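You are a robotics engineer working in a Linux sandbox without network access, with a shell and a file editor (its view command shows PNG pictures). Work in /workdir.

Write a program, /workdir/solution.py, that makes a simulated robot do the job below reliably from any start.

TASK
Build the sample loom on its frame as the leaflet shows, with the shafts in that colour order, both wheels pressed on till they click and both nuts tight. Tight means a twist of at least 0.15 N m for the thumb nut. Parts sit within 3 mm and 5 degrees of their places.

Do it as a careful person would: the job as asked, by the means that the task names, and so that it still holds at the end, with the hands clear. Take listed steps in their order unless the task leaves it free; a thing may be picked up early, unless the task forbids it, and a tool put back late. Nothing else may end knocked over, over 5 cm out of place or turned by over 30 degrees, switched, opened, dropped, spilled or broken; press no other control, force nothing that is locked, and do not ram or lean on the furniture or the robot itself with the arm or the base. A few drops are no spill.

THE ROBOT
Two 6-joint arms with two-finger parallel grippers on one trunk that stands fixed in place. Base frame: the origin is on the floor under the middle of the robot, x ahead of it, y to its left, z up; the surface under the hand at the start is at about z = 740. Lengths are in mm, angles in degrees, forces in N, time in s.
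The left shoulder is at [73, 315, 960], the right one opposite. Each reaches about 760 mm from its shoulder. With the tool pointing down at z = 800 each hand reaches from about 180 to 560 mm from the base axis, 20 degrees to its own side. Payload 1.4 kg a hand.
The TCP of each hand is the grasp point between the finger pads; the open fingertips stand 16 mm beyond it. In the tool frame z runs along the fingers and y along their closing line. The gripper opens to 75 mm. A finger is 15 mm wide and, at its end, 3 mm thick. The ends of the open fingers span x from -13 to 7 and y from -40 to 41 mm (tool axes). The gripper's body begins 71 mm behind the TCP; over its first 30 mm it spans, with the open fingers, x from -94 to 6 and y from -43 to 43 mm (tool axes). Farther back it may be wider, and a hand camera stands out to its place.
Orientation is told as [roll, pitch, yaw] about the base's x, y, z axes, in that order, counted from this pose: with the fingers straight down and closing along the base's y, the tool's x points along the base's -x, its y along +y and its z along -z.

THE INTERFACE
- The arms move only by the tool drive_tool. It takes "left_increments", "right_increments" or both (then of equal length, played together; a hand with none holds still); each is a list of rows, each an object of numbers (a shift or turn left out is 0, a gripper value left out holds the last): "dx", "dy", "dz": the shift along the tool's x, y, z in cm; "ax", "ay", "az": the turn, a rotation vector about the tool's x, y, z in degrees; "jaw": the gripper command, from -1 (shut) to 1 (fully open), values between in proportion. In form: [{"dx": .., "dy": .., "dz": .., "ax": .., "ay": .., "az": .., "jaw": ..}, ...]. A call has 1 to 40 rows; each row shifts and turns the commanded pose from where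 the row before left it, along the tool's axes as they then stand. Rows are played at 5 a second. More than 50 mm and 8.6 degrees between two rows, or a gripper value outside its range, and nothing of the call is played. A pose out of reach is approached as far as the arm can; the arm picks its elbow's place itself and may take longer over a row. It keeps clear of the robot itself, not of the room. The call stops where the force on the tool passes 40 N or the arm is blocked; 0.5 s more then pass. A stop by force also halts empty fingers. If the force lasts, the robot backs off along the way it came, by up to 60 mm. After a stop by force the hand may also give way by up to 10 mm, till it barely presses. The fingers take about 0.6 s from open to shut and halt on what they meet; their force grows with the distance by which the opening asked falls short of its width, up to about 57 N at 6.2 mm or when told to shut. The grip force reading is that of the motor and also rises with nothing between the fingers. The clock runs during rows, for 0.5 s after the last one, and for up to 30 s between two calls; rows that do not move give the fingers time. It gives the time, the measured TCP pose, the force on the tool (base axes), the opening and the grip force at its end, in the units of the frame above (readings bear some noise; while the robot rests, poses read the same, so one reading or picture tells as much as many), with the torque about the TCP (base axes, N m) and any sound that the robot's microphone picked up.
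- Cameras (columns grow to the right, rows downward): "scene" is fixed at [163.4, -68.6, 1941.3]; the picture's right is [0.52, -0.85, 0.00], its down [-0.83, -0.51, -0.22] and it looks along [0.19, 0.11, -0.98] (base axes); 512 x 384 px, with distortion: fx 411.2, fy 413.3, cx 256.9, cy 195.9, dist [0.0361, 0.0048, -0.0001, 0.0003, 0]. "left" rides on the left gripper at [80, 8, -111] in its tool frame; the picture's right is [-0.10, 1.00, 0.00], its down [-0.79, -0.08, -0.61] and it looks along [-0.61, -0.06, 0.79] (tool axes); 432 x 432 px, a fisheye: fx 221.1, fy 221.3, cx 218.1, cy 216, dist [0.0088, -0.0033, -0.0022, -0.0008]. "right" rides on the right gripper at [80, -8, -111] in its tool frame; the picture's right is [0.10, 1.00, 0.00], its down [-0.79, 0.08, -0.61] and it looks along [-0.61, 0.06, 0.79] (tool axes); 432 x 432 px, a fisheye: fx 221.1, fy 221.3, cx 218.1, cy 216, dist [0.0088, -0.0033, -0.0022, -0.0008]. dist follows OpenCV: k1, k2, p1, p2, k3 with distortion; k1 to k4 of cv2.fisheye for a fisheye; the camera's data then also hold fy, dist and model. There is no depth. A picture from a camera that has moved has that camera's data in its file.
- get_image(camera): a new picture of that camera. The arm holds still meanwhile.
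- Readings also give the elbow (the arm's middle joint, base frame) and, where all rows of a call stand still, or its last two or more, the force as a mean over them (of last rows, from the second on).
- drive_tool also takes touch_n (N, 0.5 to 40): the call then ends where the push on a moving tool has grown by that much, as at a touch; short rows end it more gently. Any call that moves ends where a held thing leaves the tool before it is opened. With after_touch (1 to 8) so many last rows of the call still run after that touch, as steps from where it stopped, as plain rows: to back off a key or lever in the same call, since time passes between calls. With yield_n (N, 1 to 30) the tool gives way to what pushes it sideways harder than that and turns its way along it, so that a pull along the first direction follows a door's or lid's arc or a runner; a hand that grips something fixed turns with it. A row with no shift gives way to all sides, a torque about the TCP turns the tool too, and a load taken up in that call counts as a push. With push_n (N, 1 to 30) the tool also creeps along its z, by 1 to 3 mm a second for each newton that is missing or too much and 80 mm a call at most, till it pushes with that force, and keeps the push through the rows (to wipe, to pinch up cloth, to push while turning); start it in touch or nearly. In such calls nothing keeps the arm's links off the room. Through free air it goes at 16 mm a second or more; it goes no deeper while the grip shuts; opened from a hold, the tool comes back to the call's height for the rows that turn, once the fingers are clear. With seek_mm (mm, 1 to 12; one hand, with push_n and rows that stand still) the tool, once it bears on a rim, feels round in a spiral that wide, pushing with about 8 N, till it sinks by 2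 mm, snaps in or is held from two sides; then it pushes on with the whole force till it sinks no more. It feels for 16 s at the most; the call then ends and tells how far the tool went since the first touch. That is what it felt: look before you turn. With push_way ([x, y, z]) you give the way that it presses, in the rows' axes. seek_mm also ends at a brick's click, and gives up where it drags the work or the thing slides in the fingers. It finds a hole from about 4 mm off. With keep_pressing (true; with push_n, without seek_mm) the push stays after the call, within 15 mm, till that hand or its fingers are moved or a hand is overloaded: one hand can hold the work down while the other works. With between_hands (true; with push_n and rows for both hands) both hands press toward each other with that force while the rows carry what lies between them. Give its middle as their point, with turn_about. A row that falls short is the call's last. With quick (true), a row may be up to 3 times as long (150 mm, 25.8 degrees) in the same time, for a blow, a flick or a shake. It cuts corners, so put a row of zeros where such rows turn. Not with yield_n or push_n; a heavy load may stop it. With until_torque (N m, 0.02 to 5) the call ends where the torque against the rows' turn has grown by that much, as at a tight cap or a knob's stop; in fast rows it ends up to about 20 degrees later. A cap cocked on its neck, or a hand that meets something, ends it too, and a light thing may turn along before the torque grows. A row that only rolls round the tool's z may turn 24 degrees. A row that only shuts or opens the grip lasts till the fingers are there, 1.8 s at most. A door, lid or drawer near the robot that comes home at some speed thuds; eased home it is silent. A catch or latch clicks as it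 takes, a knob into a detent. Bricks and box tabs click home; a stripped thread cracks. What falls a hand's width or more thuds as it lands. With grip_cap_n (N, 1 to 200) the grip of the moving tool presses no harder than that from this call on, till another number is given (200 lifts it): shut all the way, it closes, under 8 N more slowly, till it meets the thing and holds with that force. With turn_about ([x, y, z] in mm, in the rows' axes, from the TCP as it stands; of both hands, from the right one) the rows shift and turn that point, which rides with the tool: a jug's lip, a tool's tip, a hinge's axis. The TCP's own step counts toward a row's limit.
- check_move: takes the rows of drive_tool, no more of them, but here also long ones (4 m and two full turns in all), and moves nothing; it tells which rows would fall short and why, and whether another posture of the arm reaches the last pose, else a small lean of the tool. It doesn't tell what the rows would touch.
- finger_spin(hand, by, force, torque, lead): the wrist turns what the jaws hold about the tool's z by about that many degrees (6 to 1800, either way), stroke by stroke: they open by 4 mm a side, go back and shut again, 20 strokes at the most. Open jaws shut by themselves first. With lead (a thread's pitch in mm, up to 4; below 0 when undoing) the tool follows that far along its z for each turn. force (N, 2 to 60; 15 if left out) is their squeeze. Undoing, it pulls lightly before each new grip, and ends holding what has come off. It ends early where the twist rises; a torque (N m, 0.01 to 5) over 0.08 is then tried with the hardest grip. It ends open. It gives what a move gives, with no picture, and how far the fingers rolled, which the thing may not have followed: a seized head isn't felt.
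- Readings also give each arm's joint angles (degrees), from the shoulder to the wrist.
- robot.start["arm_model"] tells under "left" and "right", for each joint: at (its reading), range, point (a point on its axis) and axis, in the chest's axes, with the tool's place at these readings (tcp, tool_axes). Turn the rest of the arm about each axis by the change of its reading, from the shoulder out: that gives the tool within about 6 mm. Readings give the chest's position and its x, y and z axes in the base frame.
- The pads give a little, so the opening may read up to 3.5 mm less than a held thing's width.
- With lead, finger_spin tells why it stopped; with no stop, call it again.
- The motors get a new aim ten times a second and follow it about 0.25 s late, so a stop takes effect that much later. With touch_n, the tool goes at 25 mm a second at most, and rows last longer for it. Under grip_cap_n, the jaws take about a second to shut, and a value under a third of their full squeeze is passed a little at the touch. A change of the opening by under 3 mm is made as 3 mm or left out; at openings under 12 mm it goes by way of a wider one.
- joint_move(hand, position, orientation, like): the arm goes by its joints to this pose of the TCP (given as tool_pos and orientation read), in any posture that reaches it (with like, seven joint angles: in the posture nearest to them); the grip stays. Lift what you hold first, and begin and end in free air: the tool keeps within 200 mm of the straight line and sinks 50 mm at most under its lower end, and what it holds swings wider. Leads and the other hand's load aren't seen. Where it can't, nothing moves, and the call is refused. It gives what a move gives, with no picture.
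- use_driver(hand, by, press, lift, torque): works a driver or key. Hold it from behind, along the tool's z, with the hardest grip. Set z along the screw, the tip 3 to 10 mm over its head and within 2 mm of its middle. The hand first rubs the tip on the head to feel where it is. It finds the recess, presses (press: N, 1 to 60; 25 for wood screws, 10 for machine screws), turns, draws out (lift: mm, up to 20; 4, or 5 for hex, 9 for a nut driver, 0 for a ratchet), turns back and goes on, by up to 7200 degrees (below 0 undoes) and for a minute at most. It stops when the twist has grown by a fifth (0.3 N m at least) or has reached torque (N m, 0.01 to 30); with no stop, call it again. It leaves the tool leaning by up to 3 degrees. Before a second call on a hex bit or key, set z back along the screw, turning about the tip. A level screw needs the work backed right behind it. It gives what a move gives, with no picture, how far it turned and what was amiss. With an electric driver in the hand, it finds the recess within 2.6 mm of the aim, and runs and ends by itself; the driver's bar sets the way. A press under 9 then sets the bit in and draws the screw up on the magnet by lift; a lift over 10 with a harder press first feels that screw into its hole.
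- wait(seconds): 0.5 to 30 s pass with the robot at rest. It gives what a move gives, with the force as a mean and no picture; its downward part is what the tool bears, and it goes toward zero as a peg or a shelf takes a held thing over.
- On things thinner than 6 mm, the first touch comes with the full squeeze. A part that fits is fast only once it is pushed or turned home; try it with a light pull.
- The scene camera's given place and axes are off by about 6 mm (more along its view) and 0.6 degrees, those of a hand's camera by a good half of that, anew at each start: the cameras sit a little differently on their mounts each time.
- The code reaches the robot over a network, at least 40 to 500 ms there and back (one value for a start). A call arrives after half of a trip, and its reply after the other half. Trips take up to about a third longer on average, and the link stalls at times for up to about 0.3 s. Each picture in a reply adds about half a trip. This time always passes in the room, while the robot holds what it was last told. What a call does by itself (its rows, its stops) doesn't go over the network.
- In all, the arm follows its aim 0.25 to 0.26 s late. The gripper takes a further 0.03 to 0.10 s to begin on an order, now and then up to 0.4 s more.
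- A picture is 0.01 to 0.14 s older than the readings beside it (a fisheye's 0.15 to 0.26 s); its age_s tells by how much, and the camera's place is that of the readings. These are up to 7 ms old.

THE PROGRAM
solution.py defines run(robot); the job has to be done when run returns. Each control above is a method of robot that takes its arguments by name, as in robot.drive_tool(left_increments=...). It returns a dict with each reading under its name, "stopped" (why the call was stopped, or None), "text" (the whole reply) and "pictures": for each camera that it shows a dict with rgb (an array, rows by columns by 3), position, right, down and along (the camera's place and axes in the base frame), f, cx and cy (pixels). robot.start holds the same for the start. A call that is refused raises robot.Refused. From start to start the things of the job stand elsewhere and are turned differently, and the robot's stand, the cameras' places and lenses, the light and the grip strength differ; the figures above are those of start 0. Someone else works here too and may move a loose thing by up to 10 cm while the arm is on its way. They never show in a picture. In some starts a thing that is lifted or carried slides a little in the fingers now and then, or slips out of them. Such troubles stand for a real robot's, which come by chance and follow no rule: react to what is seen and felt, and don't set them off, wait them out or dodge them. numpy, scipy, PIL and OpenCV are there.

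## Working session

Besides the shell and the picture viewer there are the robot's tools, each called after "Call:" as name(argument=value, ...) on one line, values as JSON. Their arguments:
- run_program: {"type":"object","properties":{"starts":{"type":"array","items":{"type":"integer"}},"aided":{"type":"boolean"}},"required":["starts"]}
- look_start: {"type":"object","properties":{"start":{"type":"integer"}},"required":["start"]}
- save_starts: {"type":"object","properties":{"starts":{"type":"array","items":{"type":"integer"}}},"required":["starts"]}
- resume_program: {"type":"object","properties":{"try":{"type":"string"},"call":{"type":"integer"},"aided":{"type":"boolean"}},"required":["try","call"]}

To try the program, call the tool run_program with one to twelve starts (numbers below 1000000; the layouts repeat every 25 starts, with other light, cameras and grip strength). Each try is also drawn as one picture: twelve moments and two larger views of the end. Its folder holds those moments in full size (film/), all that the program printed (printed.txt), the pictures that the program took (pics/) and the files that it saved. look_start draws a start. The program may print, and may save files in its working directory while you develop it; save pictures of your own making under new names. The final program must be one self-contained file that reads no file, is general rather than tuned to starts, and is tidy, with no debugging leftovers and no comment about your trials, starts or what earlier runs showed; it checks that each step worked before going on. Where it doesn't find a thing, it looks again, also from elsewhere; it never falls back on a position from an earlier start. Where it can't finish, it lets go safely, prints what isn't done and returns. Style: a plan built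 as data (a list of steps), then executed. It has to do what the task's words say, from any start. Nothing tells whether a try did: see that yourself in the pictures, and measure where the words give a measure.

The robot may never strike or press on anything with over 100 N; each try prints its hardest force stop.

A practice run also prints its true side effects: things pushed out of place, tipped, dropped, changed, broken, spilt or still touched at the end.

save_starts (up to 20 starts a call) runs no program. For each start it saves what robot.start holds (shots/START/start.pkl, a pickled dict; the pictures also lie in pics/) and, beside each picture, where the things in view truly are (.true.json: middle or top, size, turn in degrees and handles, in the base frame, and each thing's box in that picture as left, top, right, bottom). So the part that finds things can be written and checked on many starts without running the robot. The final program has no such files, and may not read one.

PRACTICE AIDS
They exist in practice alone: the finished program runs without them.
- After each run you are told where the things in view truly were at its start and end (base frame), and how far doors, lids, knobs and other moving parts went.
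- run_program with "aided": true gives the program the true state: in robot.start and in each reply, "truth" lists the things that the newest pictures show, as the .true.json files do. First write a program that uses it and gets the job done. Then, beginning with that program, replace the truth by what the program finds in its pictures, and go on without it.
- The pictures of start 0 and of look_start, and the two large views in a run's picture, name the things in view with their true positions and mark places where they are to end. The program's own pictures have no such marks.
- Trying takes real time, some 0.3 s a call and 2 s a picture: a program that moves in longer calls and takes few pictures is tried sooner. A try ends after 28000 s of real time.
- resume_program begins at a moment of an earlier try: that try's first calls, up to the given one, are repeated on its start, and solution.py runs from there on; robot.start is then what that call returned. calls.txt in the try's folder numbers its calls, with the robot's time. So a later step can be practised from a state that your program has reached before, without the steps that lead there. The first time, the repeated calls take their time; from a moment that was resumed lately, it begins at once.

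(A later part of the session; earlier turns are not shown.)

```bash
cd /workdir; cat src/belief.py src/hand.py; cat devrun.py dfull.py mk.sh; cat z2.py t12.py t19.py
```

```text
from kin import *
from vis import *
from kit import *

# ---------------------------------------------------------------- where things are, and how well that is known
def spread(shift, turn):
    """Standard deviations of a twist, from mm and degrees."""
    return np.r_[np.broadcast_to(shift, 3), np.broadcast_to(turn, 3) * DEG]


def adjoint(t):
    out = np.kron(np.eye(2), t[:3, :3])
    out[:3, 3:] = np.cross(t[:3, 3], t[:3, :3].T).T
    return out


class Belief:
    """One Gaussian over the errors of both arms and the poses of all things."""

    def __init__(self):
        self.cov = np.zeros((0, 0))
        self.members = []

    def enrol(self, member, sigma):
        start = len(self.cov)
        self.cov = np.pad(self.cov, (0, len(sigma)))
        slot = slice(start, len(self.cov))
        self.cov[slot, slot] = np.diag(sigma ** 2)
        self.members.append(member)
        return slot

    def correct(self, step):
        for member in self.members:
            member.correct(step[member.slot])

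    def learn(self, gain, information):
        cov = self.cov - gain @ (np.eye(len(information)) - np.linalg.inv(information)) @ gain.T
        self.cov = (cov + cov.T) / 2

    def save(self):
        return self.cov.copy(), [member.value.copy() for member in self.members]

    def restore(self, saved):
        self.cov = saved[0].copy()
        for member, value in zip(self.members, saved[1]):
            member.value = value.copy()

    def fade(self, slot, kept, sigma):
        self.cov[slot] *= kept
        self.cov[:, slot] *= kept
        self.cov[slot, slot] += np.diag(sigma ** 2)


class Thing:
    """A rigid thing whose pose (value) is counted from a parent: a fixture, an arm, or None for the room."""

    def __init__(self, belief, kind, shape, parent, place, sigma):
        self.belief, self.kind, self.shape, self.parent, self.value = belief, kind, shape, parent, place
        self.slot = belief.enrol(self, sigma)

    @property
    def place(self):
        return self.value if self.parent is None else self.parent.place @ self.value

    def correct(self, step):
        self.value = nudged(self.value, step)

    def sensitivity(self):
        """The thing's twist, in its own axes, for each error in the belief."""
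        out = np.zeros((6, len(self.belief.cov))) if self.parent is None else adjoint(inv(self.value)) @ self.parent.sensitivity()
        out[:, self.slot] += np.eye(6)
        return out

    def relative_to(self, other):
        local = inv(other.place) @ self.place
        return local, self.sensitivity() - adjoint(inv(local)) @ other.sensitivity()

    def put(self, parent, place, sigma, axes=np.eye(4)):
        self.parent, self.value = parent, place
        self.belief.fade(self.slot, 0, np.zeros(6))
        self.loosen(sigma, axes)

    def loosen(self, sigma, axes=np.eye(4)):
        """Add doubt; sigma holds for the given axes on the thing."""
        root = adjoint(axes) * sigma
        self.belief.cov[self.slot, self.slot] += root @ root.T


class ArmModel:
    """An arm's true tool pose: the read joint angles plus fixed offsets, sag under load, backlash and a drifting slack."""
    USUAL = np.array([[0] * 6, [0, 0.05, 0.045, 0.26, 0.42, 0], [-0.1, 0, 0, 0, -0.07, 0], [0] * 6]) * DEG
    DOUBT = np.array([[0.6, 0.8, 0.8, 1.2, 2.0, 5.0], [0.01, 0.025, 0.04, 0.12, 0.25, 0.1],
                      [0.05, 0.01, 0.01, 0.03, 0.05, 0.04], [0.07, 0.06, 0.07, 0.14, 0.15, 0.15]]) * DEG
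    MASSES = np.array([(0, 0, 0, 0), (1.3, 0, 0, 132), (0.95, 130, 0, 55), (0.45, 60, 0, 30), (0.35, 20, 0, 0), (0.75, 75, 0, -10)])

    def __init__(self, belief, hand):
        self.belief, self.hand, self.value = belief, hand, self.USUAL.ravel()
        self.slot = belief.enrol(self, self.DOUBT.ravel())
        self.q, self.play_state, self.opening, self.cached = np.zeros(6), np.zeros(6), 75.0, (None, None)
        s = SIDE[hand]
        axes = np.array([[0.0975 * s, 0.9953, 0], [-0.787, 0.077 * s, -0.6122], [-0.6093, 0.0597 * s, 0.7907]])
        mount = pose((80.3, -7.85 * s, -110.2), Rotation.from_matrix(axes.T).as_matrix())
        self.camera = Thing(belief, "camera", None, self, mount, spread((2.5, 2.5, 5.5), 0.4))

    def correct(self, step):
        self.value = self.value + step

    def take_reading(self, reply):
        """Joint angles, sharpened by the tool pose that is read with them."""
        hand, q = self.hand, np.delete(reply[self.hand + "_joint angles"], 2) * DEG
        turn = Rotation.from_euler("xyz", reply[hand + "_orientation"], degrees=True).as_matrix() @ POINTING_DOWN
        tool, weight = forward(hand, q), 1 / spread(0.1, 0.04)
        error = np.r_[reply[hand + "_tool_pos"] - tool[:3, 3], rotvec(turn @ tool[:3, :3].T)]
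        system = np.vstack([jacobian(hand, q) * weight[:, None], np.eye(6) / (0.04 * DEG)])
        q = q + np.linalg.lstsq(system, np.r_[error * weight, np.zeros(6)], rcond=None)[0]
        self.slacken(np.exp(-np.linalg.norm(q - self.q) / (25 * DEG)))
        self.play_state = np.clip(self.play_state + (q - self.q) / (0.11 * DEG), -1, 1)
        self.q, self.opening = q, reply[hand + "_gripper_width"]

    def slacken(self, kept):
        self.value = self.value * np.repeat([1, 1, 1, kept], 6)
        self.belief.fade(slice(self.slot.stop - 6, self.slot.stop), kept, self.DOUBT[3] * np.sqrt(1 - kept ** 2))

    def doubt(self, times):
        self.belief.fade(slice(self.slot.stop - 6, self.slot.stop), 1.0, self.DOUBT[3] * times)

    def burden(self, q):
        """The torque (N m) of the arm's own weight on each joint."""
        links, s = np.array(link_poses(self.hand, q)[:6]), SIDE[self.hand]
        axes = np.einsum("nij,nj->ni", links[:, :3, :3], [Z * s, Y, Y, Y, -Z * s, X * s])
        levers = (np.einsum("nij,nj->ni", links[:, :3, :3], self.MASSES[:, 1:]) + links[:, :3, 3]) - links[:, None, :3, 3]
        moments = (np.triu(np.tile(self.MASSES[:, 0], (6, 1)))[..., None] * levers).sum(1) * 9.81e-3
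        return moments[:, 0] * axes[:, 1] - moments[:, 1] * axes[:, 0]

    def error_terms(self, q):
        return np.c_[np.eye(6), np.diag(self.burden(q)), np.diag(self.play_state), np.eye(6)]

    @property
    def joints(self):
        """The true joint angles."""
        key = self.q.tobytes(), self.value.tobytes()
        if self.cached[0] != key:
            self.cached = key, self.q + self.error_terms(self.q) @ self.value
        return self.cached[1]

    @property
    def place(self):
        return forward(self.hand, self.joints)

    def sensitivity(self):
        out = np.zeros((6, len(self.belief.cov)))
        out[:, self.slot] = np.kron(np.eye(2), self.place[:3, :3].T) @ jacobian(self.hand, self.joints) @ self.error_terms(self.q)
        return out

    def solve(self, tool):
        return inverse(self.hand, tool, self.value[:6])

    def reading_at(self, joints):
        return joints - self.error_terms(joints) @ self.value
from track import *

# ---------------------------------------------------------------- the shape of the hand (tool axes)
FINGER_SECTIONS = np.array([(16, -9, 5.5, 3), (-12, -33, 5.5, 7.5), (-30, -50, 6.5, 14), (-46, -69, 7.5, 23), (-55, -92, 9, 27), (-72, -92, 9, 27)])


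def finger_points(opening, step):
    """Points all over both fingers, from their sections (z, lowest x, highest x, thickness)."""
    points = []
    for z in np.union1d(np.linspace(16, -72, int(88 / step) + 1), [-55]):
        low, high, thick = (np.interp(-z, -FINGER_SECTIONS[:, 0], FINGER_SECTIONS[:, i]) for i in (1, 2, 3))
        points += [(x, y, z) for x in np.linspace(low, high, int((high - low) / step) + 2) for y in (0, thick)]
    one = np.array(points) + Y * opening / 2
    return one, one * (1, -1, 1)


HAND_BALLS = np.array([(x, y, -84, 15) for x in np.linspace(-82, -3, 5) for y in np.linspace(-29, 29, 4)]
                      + [(-44, 0, z, 31) for z in (-112, -132, -152, -175)] + [(x, 0, -126, 11) for x in (-5, 12, 29, 46, 63)]
                      + [(88, y, -121, 19) for y in both(8)], float)
TABLE = Shape([box("table", (150, 1500), both(1500), (0, TABLE_Z))], 500)
STAND = Shape([box("black", (-200, 161), both(485), (0, 878)), box("black", (-200, 133), both(375), (878, 908)),
               box("black", (-100, 0), both(45), (895, 2000))] + [box("black", (0, 125), (s * 245, s * 355), (895, 1005)) for s in both(1)], 500)


def as_balls(points, radius=0.0):
    return np.c_[points, np.full(len(points), radius)]


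def moved_balls(t, balls):
    return np.c_[apply(t, balls[:, :3]), balls[:, 3]]


@functools.lru_cache(maxsize=None)
def hand_balls(opening, step=8):
    return np.vstack([as_balls(np.vstack(finger_points(opening, step))), HAND_BALLS])


LINK_BALLS = {1: as_balls(np.linspace((0, 0, 140), (0, 0, UPPER_ARM), 4), 42), 2: as_balls(np.linspace((30, 0, 50), (215, 0, 60), 6), 38),
              3: np.array([(0, -14, 0, 32), (0, 14, 0, 32), (30, 0, 20, 35), (WRIST, 0, 45, 37), (WRIST, 0, 72, 37)], float)}


def arm_balls(hand, q, opening):
    """Balls (x, y, z, radius) that cover the hand and the links."""
    links = link_poses(hand, q)
    return np.vstack([moved_balls(links[-1], hand_balls(round(opening)))] + [moved_balls(links[k], b) for k, b in LINK_BALLS.items()])


def clearance(balls, bodies, enough=30.0):
    """The least gap between the balls and the bodies (shape, pose); no more than enough."""
    least = enough
    for shape, place in bodies:
        local = apply(inv(place), balls[:, :3])
        near = np.maximum(shape.bounds[0] - local, local - shape.bounds[1]).max(1) - balls[:, 3] < least
        if near.any():
            least = min(least, (shape.distance(local[near]) - balls[near, 3]).min())
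    return least


def gap_between(a, b, enough=30.0):
    """The least gap between two sets of balls; no more than enough."""
    for _ in range(2):
        low, high = (b[:, :3] - b[:, 3:]).min(0) - enough, (b[:, :3] + b[:, 3:]).max(0) + enough
        a, b = b, a[((a[:, :3] + a[:, 3:] > low) & (a[:, :3] - a[:, 3:] < high)).all(1)]
        if not len(b):
            return enough
    return min(enough, (cdist(a[:, :3], b[:, :3]) - a[:, 3:] - b[:, 3]).min())


def outline_mask(picture, outlines, margin=3):
    mask = np.zeros(picture.rgb.shape[:2], np.uint8)
    for points in outlines:
        if (points[:, 2] > 0).any():
            cv2.fillConvexPoly(mask, cv2.convexHull(np.round(picture.project(points[points[:, 2] > 0])).astype(np.int32)), 1)
    return cv2.dilate(mask, np.ones((2 * margin + 1,) * 2)) > 0


def own_hand_mask(picture, arm):
    palm = np.array([(x, y, z) for x in (-92, 7) for y in np.linspace(-48, 48, 9) for z in (-68, -110)])
    return outline_mask(picture, [apply(inv(arm.camera.value), points) for points in (*finger_points(arm.opening, 15), palm)])


def hands_mask(picture, arm):
    """The pixels in an arm's camera that its own hand and the other arm take up."""
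    other, to_camera = arm.other, inv(arm.camera.place)
    fingers = [apply(to_camera @ other.place, points[part]) for points in finger_points(other.opening, 8)
               for part in (points[:, 2] > -17, points[:, 2] < -7)]
    balls = moved_balls(to_camera, arm_balls(other.hand, other.joints, 0))
    outlines = [ball[:3] + ball[3] * unit(np.mgrid[-1:2, -1:2, -1:2].reshape(3, -1).T) for ball in balls[balls[:, 3] > 0]]
    return own_hand_mask(picture, arm) | outline_mask(picture, fingers, 0) | outline_mask(picture, outlines)
import pickle,os,time,traceback
np.set_printoptions(precision=1,suppress=True,linewidth=200)
class TimeUp(BaseException): pass
class Counted:
    cap=1e9;last=None
    def __init__(self,robot): self.robot=robot;self.n=0;self.start=robot.start;self.Refused=robot.Refused;self.t=0;self.T={}
    def __getattr__(self,k):
        f=getattr(self.robot,k)
        def g(**a):
            if self.t>self.cap: raise TimeUp()
            self.n+=1;t0=time.time();r=f(**a)
            if k=='joint_move' and self.last: log('   >> jump',a['hand'],np.array(r[a['hand']+'_tool_pos'])-self.last[a['hand']+'_tool_pos'])
            if k!='get_image': self.last=r
            T=self.T.setdefault(k,[0,0,0]);T[0]+=1;T[1]+=time.time()-t0;T[2]+=r.get('time_s',self.t)-self.t;self.t=r.get('time_s',self.t)
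            for line in r['text'].split('\n'):
                if any(w in line.lower() for w in ('sound','heard','click','thud','crack','short')): log('   >>',k,line[:200])
            if r.get('stopped'): log('   >> stopped',k,r['stopped'])
            return r
        return g
LOGF=open('log.txt','a',buffering=1) if os.path.basename(os.getcwd())!='workdir' else open('/tmp/log.txt','w')
def log(*a): print(*[np.array2string(x,separator=' ').replace('\n','') if isinstance(x,np.ndarray) else (f'{x:.2f}' if isinstance(x,float) else x) for x in a],file=LOGF)
def state_of(b):
    M=b.belief.members;ix=lambda t:None if t is None else M.index(t)
    return dict(belief=b.belief.save(),parents=[ix(getattr(m,'parent',None)) for m in M],scene=[ix(t) for t in b.scene],placed=[ix(t) for t in b.placed],lay={ix(t):v for t,v in b.lay.items()},stood=b.rack_stood,vouched=[ix(t) for t in b.vouched],
      arms={h:dict({k:getattr(a,k) for k in ('q','play_state','opening','known_command','trim','lens','reply')},load=ix(a.load),grasp=a.grasp and tuple(a.grasp)) for h,a in b.arms.items()})
def restore(b,s):
    M=b.belief.members;n=len(b.belief.cov);b.belief.restore(s['belief']);b.belief.cov=np.pad(b.belief.cov,(0,n-len(b.belief.cov)));b.scene=[M[i] for i in s['scene']]
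    b.placed={M[i] for i in s.get('placed',[])};b.lay={M[i]:v for i,v in s.get('lay',{}).items()};b.rack_stood=s.get('stood');b.vouched={M[i] for i in s.get('vouched',[])}
    for m,p in zip(M,s['parents']):
        if hasattr(m,'parent'): m.parent=None if p is None else M[p]
    for h,a in b.arms.items():
        d=dict(s['arms'][h]);d['load']=None if d['load'] is None else M[d['load']];d['grasp']=d['grasp'] and Grasp(*d['grasp']);d.setdefault('known_command',d.pop('command',None));a.__dict__.update(d)
def overlay(p,s=2):
    im=cv2.resize(np.ascontiguousarray(p.rgb[:,:,::-1]),None,fx=s,fy=s,interpolation=cv2.INTER_CUBIC)
    m=cv2.resize((p.room>0).astype(np.uint8),None,fx=s,fy=s,interpolation=cv2.INTER_NEAREST)
    cv2.drawContours(im,cv2.findContours(m,cv2.RETR_LIST,cv2.CHAIN_APPROX_NONE)[0],-1,(255,255,0),1)
    for k,(e,w,d) in enumerate(p.fits[:1]+p.fits[1:][-1:]):
        for q,ww in zip(e['pixel']+e['normal']*d[:,None],w):
            x,y=np.round((q+0.5)*s-0.5).astype(int);im[y:y+1+k,x:x+1+k]=((0,255,0) if k else (255,255,0)) if ww>0.4 else (255,0,255)
    return np.ascontiguousarray(im[:int(320*s)][::-1,::-1])
class Dev(Builder):
    def __init__(self,robot):
        self.R=Counted(robot);super().__init__(self.R);self.t0=time.time();os.makedirs('o',exist_ok=True)
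    def snap(self,*arms):
        P=super().snap(*arms)
        pickle.dump((state_of(self),[a.hand for a in arms]),open(f'o/{self.R.n:04d}.pkl','wb'))
        return P
    def note(self,tag,*w):
        head=f'{self.R.n:4d} {self.R.t:5.0f}s {tag}'
        if tag in('look','found','survey'):
            cv2.imwrite(f'o/{self.R.n:04d}.jpg',np.hstack([overlay(p) for p in w[1]]),[cv2.IMWRITE_JPEG_QUALITY,88])
            if tag=='look': log(head,w[0].kind,len(w[1]),'share',float(w[2][0]),'seen',int(w[2][2]),'WIDE'*w[2][3])
            elif tag=='found': log(head,w[0].kind,float(w[1][0].share),w[0].place[:3,3],rotvec(w[0].place[:3,:3])/DEG)
            else: log(head,int(w[0].seen),float(w[0].share))
        elif tag=='chain': log(head,*[f'{h.arm.hand} c={h.cost:.1f} p={h.grasp.tool[:3,3].round()} z={h.grasp.tool[:3,2].round(1)} y={h.grasp.tool[:3,1].round(1)} |' for h in w[0]])
        else: log(head,*w)
    def checkpoint(self,name):
        pickle.dump(state_of(self),open(f'cp_{self.R.n}.pkl','wb'));log(f'=== {name} call {self.R.n} t {self.R.t:.0f} real {time.time()-self.t0:.0f} cpu {time.process_time():.0f}',*[f'{k[:3]} {v[0]}/{v[1]:.0f}/{v[2]:.0f}' for k,v in self.R.T.items()])
    def carry_out(self,step):
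        self.checkpoint(step.part)
        try: return super().carry_out(step)
        except Exception:
            log(traceback.format_exc());raise
    def review(self):
        self.checkpoint('review');r=super().review();log('amiss',[s.part for s in r]);return r
    def resume(self,run,call):
        restore(self,pickle.load(open(f'/workdir/runs/{run}/cp_{call}.pkl','rb')));self.R.n=call
STEP={s.part:s for s in PLAN}
def closeups(b,arm,point,toward,n,spreadv=0.6,near=45,seed=0,roomy=14):
    """camera poses close to a point"""
    rng=np.random.default_rng(seed);bodies=b.bodies();other=balls_of(arm.other);found=[]
    for _ in range(9000):
        t=unit(np.array(toward)+spreadv*rng.normal(size=3));sight=rot(X*rng.uniform(15,42)*DEG)@rot(Y*rng.uniform(-25,25)*DEG)@Z
        turn=Rotation.align_vectors([t,rng.normal(size=3)],[sight,X],[1e6,1])[0].as_matrix();d=rng.uniform(near,near+90)
        tool=pose(point-t*d,turn)@inv(arm.camera.value);q,m=arm.solve(tool)
        if m>5:
            B=balls_of(arm,q)
            if clearance(B,bodies)>roomy and gap_between(B,other)>25:
                dist=cast([(x.shape,x.place) for x in b.scene if x.parent is not arm],pose(point-t*d),t[None])[0][0]
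                if dist>d-16: found.append((d,t,tool))
        if len(found)>150: break
    out=[]
    while found and len(out)<n:
        k=min(range(len(found)),key=lambda i:found[i][0]+(40*np.arccos(min(1,found[i][1]@unit(np.array(toward)))) if not out else 120*max(0,0.9-min(np.linalg.norm(found[i][1]-o[1]) for o in out))))
        out.append(found.pop(k))
    return out
def inspect(b,hand,name,point,toward,n,**k):
    arm=b.arms[hand]
    for d,t,tool in closeups(b,arm,point,toward,n,**k):
        try: b.move(arm,tool)
        except Trouble as e: log(e);continue
        p,=b.snap(arm);f=b.orient(arm,p);b.note('survey',f,[p]);log('   ',name,float(d),t)
def run(robot):
    builder, undone = Dev(robot), {step.part: "not begun" for step in PLAN}
    builder.R.cap=3200
    try:
        builder.survey()
        for step in PLAN:
            undone[step.part] = builder.carry_out(step)
            if undone[step.part]:
                break
        else:
            for step in builder.review():
                built_in = step.finish or any(mate == step.part for other in PLAN for _, mate in other.mates)
                undone[step.part] = "it may not sit in its place" if built_in else builder.carry_out(step)
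        builder.stand_clear()
    except TimeUp:
        log('TIME UP')
    except Exception:
        log(traceback.format_exc())
    builder.checkpoint('end')
    log('UNDONE',{k:v for k,v in undone.items() if v});print('UNDONE',{k:v for k,v in undone.items() if v})
python3 mkbuild.py geo kin shapes vis kit belief track hand search arm grasps plan bench steps build "$@"
import sys; sys.path.insert(0,'/workdir')
from t12 import *
import re
b=Builder(R)
for run in map(int,sys.argv[1].split(',')):
    run=f'034_start{run}';L=open(f'runs/{run}/log.txt').read()
    for name in sys.argv[2].split(','):
        m=re.search(f'=== {name} call (\d+).*?\n=== .*? call (\d+)',L,re.S)
        if not m: continue
        out=[];last=None
        for c in calls(run):
            if int(m[1])<c<int(m[2]):
                s,h=pickle.load(open(f'runs/{run}/o/{c:04d}.pkl','rb'));restore(b,s);p=b.parts[name]
                if isinstance(p.parent,Arm):
                    a=p.parent;mid=apply(p.value,(0,0,11.5));ax=p.value[:3,2];cam=np.linalg.norm(mid-a.camera.value[:3,3])
                    if last is None or c-last>25: out.append(f'\n  {a.hand[0]} plan {apply(inv(a.grasp.tool),(0,0,11.5))[[0,2]].round(1)} {np.degrees(np.arctan2(inv(a.grasp.tool)[0,2],-inv(a.grasp.tool)[2,2])):.0f}:')
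                    out.append(f'{c}({mid[0]:.1f},{mid[2]:.1f},{np.degrees(np.arctan2(ax[0],-ax[2])):.0f})');last=c
        print(run,name,' '.join(out[:14]))
import sys; sys.path.insert(0,'/workdir')
from t8 import *
import glob
exec(open('devrun.py').read())
def load(run,call,b=None):
    b=b or Builder(R);s,hands=pickle.load(open(f'runs/{run}/o/{call:04d}.pkl','rb'));restore(b,s)
    return b,[b.arms[h] for h in hands],[Picture(b.arms[h].lens,functools.partial(hands_mask,arm=b.arms[h])) for h in hands]
def calls(run): return sorted(int(f[-8:-4]) for f in glob.glob(f'runs/{run}/o/*.pkl'))
def tiles(T,cols,s=0.5,name='v/a.png'):
    T=[cv2.resize(t,None,fx=s,fy=s,interpolation=cv2.INTER_AREA) for t in T]
    while len(T)%cols: T.append(T[0]*0)
    cv2.imwrite(name,np.vstack([np.hstack(T[i:i+cols]) for i in range(0,len(T),cols)]))
from t12 import *
def relook(run,call,name,doubts=(spread(1,1),spread(4,3))):
    b,arms,pics=load(run,call);b.snap=lambda *a:pics;b.find_moved=lambda *a:None;part=b.parts[name]
    if part not in b.scene: b.scene.append(part)
    p0=part.place;f=b.look(arms,part,list(doubts));print(run,call,name,'seen %.0f share %.2f'%f[:2],offset(p0,part.place)/spread(1,1));return b,pics
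if __name__=='__main__':
    T=[]
    for a in eval(sys.argv[1]):
        b,p=relook('033_start%d'%a[0],*a[1:]);T.append(overlay(p[0]))
    tiles(T,3,0.5)
```

```bash
cd /workdir; cat lg.sh z3.py; for s in 52 66 67; do echo "--- $s"; awk '/=== back beam/,/=== front beam/' runs/034_start$s/log.txt | cut -c1-170 | grep -v "look " | head -60; done
```

```text
# compact logs: lg.sh run [from call] [width] [to call]
for d in runs/$1*; do echo "## $d"; grep -v -e '^ *~*^*$' -e '^ *[~^]\+[~^ ]*$' -e '^    [a-z]' -e ' survey [0-9]' $d/log.txt | awk -v c=${2:-0} -v e=${4:-99999} '{if($1 ~ /^[0-9]+$/) n=$1} n>=c && n<=e' | sed -e 's/  */ /g' -e 's/\[ /[/g' -e 's/File "solution.py", line//' -e 's/ joi .*//' -e '/s at \[/s/\] \[[^[]*$/]/' -e 's/\. /  /g; s/\.\]/]/g; s/  */ /g' | cut -c1-${3:-170}; done
import sys; sys.path.insert(0,'/workdir')
from t12 import *
def gaps(b,a,top=3):
    L=link_poses(a.hand,a.joints);names={t:k for k,t in {**b.parts,**b.fixtures}.items()};out=[]
    sets={'fingers':moved_balls(L[-1],as_balls(np.vstack(finger_points(a.opening,8)))),'palm':moved_balls(L[-1],HAND_BALLS[:20]),'motor':moved_balls(L[-1],HAND_BALLS[20:24]),'cam':moved_balls(L[-1],HAND_BALLS[24:])}
    for k,B in LINK_BALLS.items():
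        for i in range(len(B)): sets[f'L{k}.{i}']=moved_balls(L[k],B[i:i+1])
    for n,B in sets.items():
        for t in b.scene:
            if t.parent is not a: out.append((clearance(B,[(t.shape,t.place)],60),n,names[t]))
    return ' | '.join(f'{n}-{t} {g:.1f}' for g,n,t in sorted(out)[:top])
if __name__=='__main__':
    b=Builder(R)
    for run,hand,cs in eval(sys.argv[1]):
        for c in cs:
            restore(b,pickle.load(open(f'runs/034_start{run}/o/{c:04d}.pkl','rb'))[0]);a=b.arms[hand]
            print(run,c,a.place[:3,3].round(),'q',(a.q/DEG).round(),'lag',None if a.known_command is None else ((a.known_command-a.q)/DEG).round(1),'fr',b.frame.place[:2,3].round(),gaps(b,a,4))
--- 52
=== back beam call 326 t 649 real 1421 cpu 102 joi 12/18/11 dri 163/921/564 wai 63/127/74 get 88/195/0
 326   649s chain right c=4.8 p=[ 0. 42. 19.] z=[ 0.  0. -1.] y=[-1.  0.  0.] | left c=3.1 p=[4. 3. 9.] z=[-1.  -0.2  0. ] y=[ 0.  0. -1.] |
 336   672s closing [-0.2  0.2  0.3 -0.2  0.  -0.1] [-0.   0.1 -0.4  0.4 -0.1 -0. ]
 340   677s chain right c=0.0 p=[-0. 43. 19.] z=[-0. -0. -1.] y=[-1. -0.  0.] | left c=3.1 p=[4. 3. 9.] z=[-1.  -0.2  0. ] y=[ 0.  0. -1.] |
   >> jump right [-0.8  0.2  0. ]
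   >> jump left [ 3.1 -3.1  1.7]
 358   706s closing [-0.3 -0.7  0.8  0.2 -0.1  0.3] [ 0.1  0.2 -0.2  0.2  0.2  0. ]
 364   713s chain left c=0.0 p=[3. 3. 9.] z=[-1.  -0.2  0. ] y=[-0. -0. -1.] |
 379   745s    at [[-1.   0.4] [ 0.2  0.4]] [22.1 21. ] [-0.   0.2 -0.2 -0.  -0.1 -0.1]
 380   750s entered [[-0.1 -0.9  0. ] [ 0.3 -0.8  0. ]] [10.6 13.8]
 381   755s worked 2.00 [[ 0.1 -2.   0. ] [-3.8 -1.9  0. ]] [ 3.  -0.9]
 382   756s glided [[ 1.4 -2.6  0. ] [-1.5 -2.5  0. ]] [0.5 1.1]
 385   758s    at [[ 1.3 -0.7] [ 1.4 -0.7]] [1.3 1.8] [-0.   0.2 -0.2 -0.  -0.1 -0.1]
 391   764s seated? [[ 1.7 -0.8  0. ] [ 1.4 -0.8  0. ]] [1.8 2.4] 172.31 0.34
 394   770s seated? [[4.6 0.  0. ] [5.  0.  0. ]] [7.6 6.7] 132.87 0.63
   >> jump left [ 1.  -0.8  1.7]
 406   793s seated? [[ 2.2 -1.2  0. ] [ 4.3 -1.2  0. ]] [12.5 10.9] 114.80 0.58
 406   793s TROUBLE it does not sit in its place
   >> jump right [0.2 1.  1. ]
 413   812s chain right c=4.0 p=[5. 3. 9.] z=[-1. -0.  0.] y=[ 0.  0. -1.] |
 423   834s closing [-0.4 -1.1  0.6  0.  -0.3  0.1] [-0.2 -0.1 -0.  -0.2 -0.3 -0.1]
 427   839s chain right c=0.0 p=[ 4.  2. 10.] z=[-1. -0. -0.] y=[ 0. -0. -1.] |
 437   856s    at [[-3.3  3. ] [-1.2  3. ]] [23.1 22.5] [-0.1 -0.2  0.4  0.   0.1  0.1]
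 441   861s    at [[-1.2  1.1] [-1.5  1.1]] [22. 22.] [-0.1 -0.1  0.3  0.1 -0.   0.1]
 445   866s    at [[-0.3  0.9] [-0.5  0.9]] [21.8 21.6] [-0.2 -0.2  0.3  0.2 -0.   0.1]
 446   870s entered [[0.2 0.2 0. ] [0.2 0.2 0. ]] [8.2 7.7]
 447   876s worked 2.00 [[-0.3 -0.2  0. ] [ 0.1 -0.2  0. ]] [0.5 1.9]
 450   877s    at [[-0.2  0.1] [ 0.1  0.1]] [0.3 1.3] [-0.2 -0.2  0.3  0.2 -0.   0.1]
 456   884s seated? [[-0.2 -0.3  0. ] [ 0.2 -0.3  0. ]] [-0.2 -0.6] 173.15 0.86
=== front beam call 456 t 884 real 1873 cpu 121 joi 16/23/14 dri 231/1248/768 wai 87/171/102 get 122/252/0
--- 66
=== back beam call 306 t 619 real 1287 cpu 92 joi 12/17/11 dri 149/817/534 wai 61/129/74 get 84/195/0
 306   619s chain right c=4.3 p=[  0. -42.  19.] z=[ 0.  0. -1.] y=[1. 0. 0.] | left c=3.1 p=[-4. -3.  9.] z=[1.  0.2 0. ] y=[ 0.  0. -1.] |
 315   642s closing [-0.2  1.   0.6  0.2 -0.1 -0.1] [ 0.1 -0.1  0.   0.1  0.1  0. ]
 319   647s chain right c=0.0 p=[ -0. -42.  18.] z=[-0.  0. -1.] y=[ 1. -0. -0.] |
 323   658s TROUBLE something held up the right arm
 326   660s chain right c=0.0 p=[ -0. -42.  18.] z=[-0.  0. -1.] y=[ 1. -0. -0.] | left c=3.2 p=[-4. -3.  9.] z=[1.  0.2 0. ] y=[ 0.  0. -1.] |
   >> jump right [-2.1  2.   0.3]
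   >> jump left [ 3.  -1.7  1.4]
 341   691s closing [-0.6  0.2  0.2  0.1  0.2 -0. ] [ 0.1  0.3 -0.7  0.6 -0.1 -0.2]
 347   697s chain left c=0.0 p=[-3. -3.  9.] z=[ 1.   0.2 -0. ] y=[-0.  0. -1.] |
 360   726s    at [[ 1.8 -1.4] [ 2.5 -1.4]] [22.8 23.8] [ 0.  -0.1  0.   0.4  0.1  0.3]
 364   731s    at [[0.3 0.3] [0.1 0.3]] [21.  20.7] [-0.  -0.1 -0.   0.4  0.1  0.3]
 365   736s entered [[0.4 0.4 0. ] [0.1 0.4 0. ]] [ 7.3 10.2]
 366   742s worked 2.00 [[ 0.5 -0.1  0. ] [-1.4 -0.1  0. ]] [2.5 0.2]
 367   743s glided [[ 1.2 -0.8  0. ] [-0.1 -0.8  0. ]] [-0.6  0.2]
 370   744s    at [[ 0.8 -0.5] [ 0.8 -0.5]] [-0.3  0.1] [-0.  -0.1 -0.   0.4  0.1  0.3]
 376   751s seated? [[2.  1.3 0. ] [2.3 1.3 0. ]] [2.1 2.1] 168.29 0.77
=== front beam call 376 t 751 real 1555 cpu 102 joi 14/20/13 dri 183/1006/646 wai 75/157/92 get 104/232/0
--- 67
=== back beam call 313 t 727 real 1417 cpu 99 joi 12/21/14 dri 160/912/625 wai 60/135/89 get 81/207/0
 313   727s chain right c=4.6 p=[  0. -42.  19.] z=[ 0.  0. -1.] y=[1. 0. 0.] | left c=3.1 p=[-4. -3.  9.] z=[1.  0.2 0. ] y=[ 0.  0. -1.] |
 318   740s TROUBLE it is not where it was
 321   748s chain right c=4.9 p=[ 0. 42. 19.] z=[ 0.  0. -1.] y=[-1.  0.  0.] | left c=3.5 p=[4. 3. 9.] z=[-1.  -0.2  0. ] y=[ 0.  0. -1.] |
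 328   767s closing [-0.4 -1.2  0.5 -0.2 -0.1  0.1] [ 0.  -0.1  0.   0.1 -0.1  0.2]
 332   773s chain right c=0.0 p=[-0. 43. 18.] z=[-0. -0. -1.] y=[-1. -0.  0.] | left c=3.3 p=[4. 3. 9.] z=[-1.  -0.2  0. ] y=[ 0.  0. -1.] |
   >> stopped drive_tool stopped in row 1 (right hand): the held thing left the tool; the commanded pose is now the measured one
 334   778s TROUBLE it slipped out of the right hand
   >> jump right [ 0.9 -0.2  0.4]
 340   788s chain right c=4.8 p=[ 0. 42. 19.] z=[ 0.  0. -1.] y=[-1.  0.  0.] | left c=4.5 p=[4. 3. 9.] z=[-1.  -0.2  0. ] y=[ 0.  0. -1.] |
 347   807s closing [ 0.2 -0.2  1.4  0.1 -0.2  0. ] [ 0.   0.  -0.2  0.2 -0.   0. ]
 351   813s chain right c=0.0 p=[-0. 41. 16.] z=[-0. -0. -1.] y=[-1. -0.  0.] | left c=3.3 p=[4. 3. 9.] z=[-1.  -0.2  0. ] y=[ 0.  0. -1.] |
 367   850s closing [-0.5  1.1 -0.1  0.1  0.1 -0.1] [ 0.6 -0.2 -0.1  0.3 -0.1  0.2]
 373   857s chain left c=0.0 p=[5. 2. 9.] z=[-1.  -0.2 -0. ] y=[ 0. -0. -1.] |
   >> jump right [-0.5  0.1  1.6]
   >> jump left [-5.4 -6.3 -1.1]
 387   893s    at [[ 0.1 -1.3] [-0.8 -1.3]] [22.4 22.3] [ 0.   0.2 -0.3  0.1  0.2  0. ]
 388   898s entered [[ 0.2 -0.7  0. ] [ 1.  -0.7  0. ]] [12.4 16.2]
 389   904s worked 2.00 [[-1.6 -0.6  0. ] [-3.  -0.6  0. ]] [4.9 0.7]
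 390   906s glided [[ 0.4  0.2  0. ] [-0.2  0.2  0. ]] [-0.3  0.5]
 393   907s    at [[ 1.  -0.7] [ 1.1 -0.7]] [0.6 1.2] [ 0.   0.2 -0.3  0.1  0.2  0. ]
 399   915s seated? [[ 1.1 -0.9  0. ] [ 1.  -0.7  0. ]] [11.6  3. ] 111.03 0.93
 405   928s seated? [[-2.2 -1.2  0. ] [ 1.4 -1.1  0. ]] [ 2.2 -0.8] 122.63 0.93
=== front beam call 405 t 928 real 1788 cpu 122 joi 15/27/17 dri 206/1163/794 wai 79/176/118 get 105/257/0
```

```bash
cd /workdir; cat rep.py; head -20 t8.py; grep -n "def edge_rows" -A16 src/vis.py; for s in 60 66; do echo "--- $s"; awk '/=== left nut/,/=== left beater/' runs/034_start$s/log.txt | sed -e 's/  */ /g' | cut -c1-150 | grep -v ">> jump" | head -48; done
```

```text
def rep(f,*pairs):
    p=f if '.' in f else f'src/{f}.py';s=open(p).read()
    for a,b in zip(pairs[::2],pairs[1::2]):
        assert s.count(a)==1,(f,a,s.count(a))
        s=s.replace(a,b)
    open(p,'w').write(s)
def between(f,a,b,new):
    p=f if '.' in f else f'src/{f}.py';s=open(p).read();i=s.index(a);j=s.index(b,i) if b else len(s);open(p,'w').write(s[:i]+new+s[j:])
import sys; sys.path.insert(0,'src')
from build import *
import json,time
np.set_printoptions(precision=1,suppress=True)
import pickle
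class R: Refused=KeyError;start=pickle.load(open('shots/3/start.pkl','rb'))
def layout(s,yaw=0):
    b=Builder(R)
    T=[t for c in ('scene','left','right') for t in json.load(open(f'shots/{s}/pics/000_{c}.true.json'))['things']]
    c=min([t['centre'] for t in T if t['name']=='cross beam']);r=[t for t in T if t['name']=='reed'][0];tp=[t for t in T if t['name']=='castle top'][0]
    for k,v in dict(tray=yawed(c[0],c[1],740),frame=yawed(c[0]+26,c[1]+330,740,yaw),rack=yawed(*r['centre'][:2],740,r['yaw']+90)).items(): b.fixtures[k].value=v
    if tp['tilt']: b.parts['castle top'].put(b.table,yawed(*tp['centre'][:2],751,tp['yaw']%180-90)@pose(turn=rot(X*4*DEG))if 0 else pose((*tp['centre'][:2],751),rot(Y*4*DEG))@yawed(0,0,0,tp['yaw']%180-90),spread(1,1))
    b.parts['left nut'].value=yawed(345,-50,0)
    b.fixtures['leaflet'].value=b.frame.value@yawed(248,0,0)@LEAFLET_LEAN;b.scene=list(b.fixtures.values())+list(b.parts.values());return b
if __name__=='__main__':
  for s,yaw in eval(sys.argv[1]):
    b=layout(s,yaw);print('start',s,b.frame.place[:2,3])
    for st in PLAN:
        t=time.time()
        if len(sys.argv)<3 or any(w in st.part for w in sys.argv[2:]):
136:def edge_rows(picture, local, edges, pick):
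137-    """How far (px) edge samples move across themselves with a nudge of their body."""
138-    points, normal = edges["point"][pick], edges["normal"][pick]
139-    seen = apply(local, points)
140-    pixels = picture.project(seen)
141-    gradient = np.stack([((picture.project(seen + 0.1 * axis) - pixels) * normal).sum(1) * 10 for axis in local[:3, :3].T], 1)
142-    return np.c_[gradient, np.cross(points, gradient)]
--- 60
=== left nut call 938 t 1962 real 3882 cpu 200 joi 36/54/36 dri 515/2773/1712 wai 160/327/214 get 227/462/0
 941 1968s look nut 1 share 0.09 seen 39 WIDE
 945 1977s found nut 0.50 [584.9 273. 742.5] [0.1 0.9 0.4]
 948 1985s found nut 0.59 [549.2 206.8 736.8] [-0.2 2.7 0. ]
 951 1990s look nut 1 share 0.69 seen 33 WIDE
 951 1990s chain left c=5.4 p=[-7. 0. 21.] z=[ 0.5 0. -0.9] y=[0. 1. 0.] |
 956 2001s look nut 1 share 0.58 seen 45 WIDE
 959 2006s look nut 1 share 0.57 seen 44 WIDE
 960 2012s closing [-2.1 -0.2 -2.3 0. -0.3 0.1] [ 0. -0. -0.3 0.5 0.1 0. ]
 963 2022s closing [-1.4 -0.3 -1.6 -0.2 -0.5 0. ] [ 0. 0.1 -0.4 0.5 0.1 -0.1]
 967 2028s look nut 1 share 0.78 seen 26 WIDE
 967 2028s chain left c=0.0 p=[-11. -0. 16.] z=[ 0.8 0. -0.6] y=[0. 1. 0.] |
 974 2038s look nut 1 share 0.65 seen 28 WIDE
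 980 2052s look nut 2 share 0.46 seen 54 WIDE
 980 2052s at [[ 1.3 -0.6]] [18.5] [-0. 0. -0.1 0.3 0.1 -0.1]
 984 2058s look nut 2 share 0.48 seen 48 WIDE
 984 2058s at [[ 1.7 -1.3]] [20.5] [-0.1 0.1 -0.1 0.3 -0. -0.1]
 988 2064s look nut 2 share 0.41 seen 51 WIDE
 990 2066s in hand? 0.64 [ 1.9 -0. -0.6 0.3 3.1 -0.2]
 990 2066s at [[ 1.5 -1.1]] [17.4] [-0.2 -0. 0. 0.2 -0.1 -0.2]
 991 2072s entered [[ 3.3 -2.7 0. ]] [11.4]
 992 2078s worked 2.00 [[ 0.2 -1.4 0. ]] [11.2]
 995 2085s entered [[-0.9 0.6 0. ]] [6.8]
 996 2090s worked 3.00 [[-1.5 0.4 0. ]] [6.]
 999 2092s look nut 2 share 0.51 seen 59 WIDE
 999 2092s at [[1.2 0.2]] [6.5] [-0.2 -0. 0. 0.2 -0.1 -0.2]
 >> drive_tool heard: thud
1004 2107s sweep left 144 [ 0.3 0.2 -0.9]
1011 2119s look nut 1 share 0.12 seen 59 WIDE
1011 2119s nut at [[-1.8 -0.9 0. ]] [6.5]
1011 2119s TROUBLE it is not on its stud
1015 2127s look nut 1 share 0.08 seen 56 WIDE
1015 2127s seated? [[-1.8 -0.9 0. ]] [6.5] 56.07 0.08
1019 2136s look nut 1 share 0.20 seen 46 WIDE
1019 2136s seated? [[-1.8 -0.9 0. ]] [6.5] 46.95 0.20
1024 2150s look nut 1 share 0.13 seen 53 WIDE
1024 2150s seated? [[-1.8 -0.9 0. ]] [6.5] 53.23 0.13
1024 2150s TROUBLE it does not sit in its place
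1028 2159s found nut 0.55 [391.6 212.5 736.2] [ 0.8 1.3 -0. ]
1031 2165s look nut 1 share 0.68 seen 23 WIDE
1031 2165s TROUBLE found no way to take hold of it
1034 2178s look nut 1 share 0.72 seen 30 WIDE
1034 2178s chain left c=11.7 p=[ 0. 4. 23.] z=[-0. -0.2 -1. ] y=[ 1. -0. 0.] |
1040 2196s look nut 1 share 0.52 seen 25 WIDE
1043 2201s look nut 1 share 0.47 seen 20 WIDE
1045 2210s closing [-0.1 -0.4 1. 0.1 0.1 0. ] [ 0.1 0.1 -0.2 0.2 -0. 0. ]
1049 2216s look nut 1 share 0.41 seen 27 WIDE
1051 2218s in hand? 0.71 [-0.4 7.3 -1.4 53.2 0.5 0.3]
--- 66
=== left nut call 969 t 1975 real 3926 cpu 186 joi 38/51/35 dri 531/2880/1737 wai 166/319/203 get 234/450/0
 972 1982s look nut 1 share 0.10 seen 25 WIDE
 980 1997s found nut 0.90 [684.4 66.7 733. ] [-0.7 2.1 -0. ]
 986 2013s look nut 1 share 0.89 seen 36 
 991 2023s look rack 1 share 0.90 seen 166 
 994 2028s look rack 1 share 0.88 seen 131 
 995 2032s closing [-0.5 1.3 0.3 -0.1 -0.2 -0. ] [-0.1 -0. -0.2 0.2 -0.1 -0.2]
1003 2048s look rack 1 share 0.89 seen 100 
1004 2051s slid [-53. -0. -0.] [-35.7 -8. 0. -0.1 -0.1 2.6]
1004 2051s chain left c=6.7 p=[-6. 6. 18.] z=[ 0.6 -0.6 -0.6] y=[0.7 0.7 0. ] |
1011 2062s look nut 1 share 0.80 seen 70 
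1014 2067s look nut 1 share 0.56 seen 67 WIDE
1016 2077s closing [ 1.2 -0.6 0.4 0.1 0.3 -0.1] [-0. 0.2 -0.3 0.2 -0.1 -0. ]
1020 2082s look nut 1 share 0.49 seen 18 WIDE
1020 2082s chain left c=0.0 p=[-6. 6. 17.] z=[ 0.5 -0.5 -0.6] y=[ 0.7 0.7 -0. ] |
1026 2092s look nut 1 share 0.60 seen 33 WIDE
1032 2105s look nut 2 share 0.43 seen 52 WIDE
1034 2107s in hand? 0.68 [ 3. -3.2 0.1 1.5 1.4 -0.2]
1034 2107s at [[ 4.5 -0.2]] [17.3] [ 0.1 -0.1 -0.2 0.2 0.1 0.1]
1038 2112s look nut 2 share 0.51 seen 53 WIDE
1038 2112s at [[-0.7 -0.5]] [18.7] [ 0. -0.2 -0.1 0.2 -0.1 -0. ]
1039 2117s entered [[ 0. -1.8 0. ]] [6.5]
1040 2123s worked 3.00 [[-0.5 -1.6 0. ]] [6.]
1043 2124s look nut 2 share 0.66 seen 49 WIDE
1043 2124s at [[-8.5 -2.1]] [7.4] [ 0. -0.2 -0.1 0.2 -0.1 -0. ]
 >> drive_tool heard: thud
1049 2140s sweep right 136 [-0.1 0.5 -0.8]
1056 2155s look nut 1 share 0.16 seen 61 WIDE
1056 2155s nut at [[-6.2 3.6 0. ]] [7.8]
1056 2155s TROUBLE it is not on its stud
1061 2162s look nut 1 share 0.25 seen 50 WIDE
1061 2162s seated? [[-6.2 3.6 0. ]] [7.8] 50.18 0.25
1064 2170s look nut 1 share 0.11 seen 43 WIDE
1064 2170s seated? [[-6.2 3.6 0. ]] [7.8] 43.68 0.11
1068 2181s look nut 1 share 0.21 seen 36 WIDE
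1068 2181s seated? [[-6.2 3.6 0. ]] [7.8] 36.36 0.21
1068 2181s TROUBLE it does not sit in its place
1072 2192s found nut 0.58 [519.5 43.8 733.6] [-1.3 0.6 -0. ]
1075 2197s look nut 1 share 0.54 seen 19 WIDE
1075 2197s TROUBLE found no way to take hold of it
1082 2218s look nut 1 share 0.79 seen 23 
1082 2218s TROUBLE found no way to take hold of it
1087 2229s look nut 1 share 0.69 seen 26 WIDE
1093 2245s look rack 1 share 0.87 seen 169 
1096 2250s look rack 1 share 0.92 seen 173 
1097 2256s closing [ 0.8 0.2 0.9 -0.1 0.2 -0.2] [-0. -0. -0.1 0.1 -0.1 0.1]
1104 2267s look rack 1 share 0.91 seen 142 
1105 2270s slid [-35. -0. -0.] [-59.3 -10.5 0.1 0.1 -0. 1.3]
```

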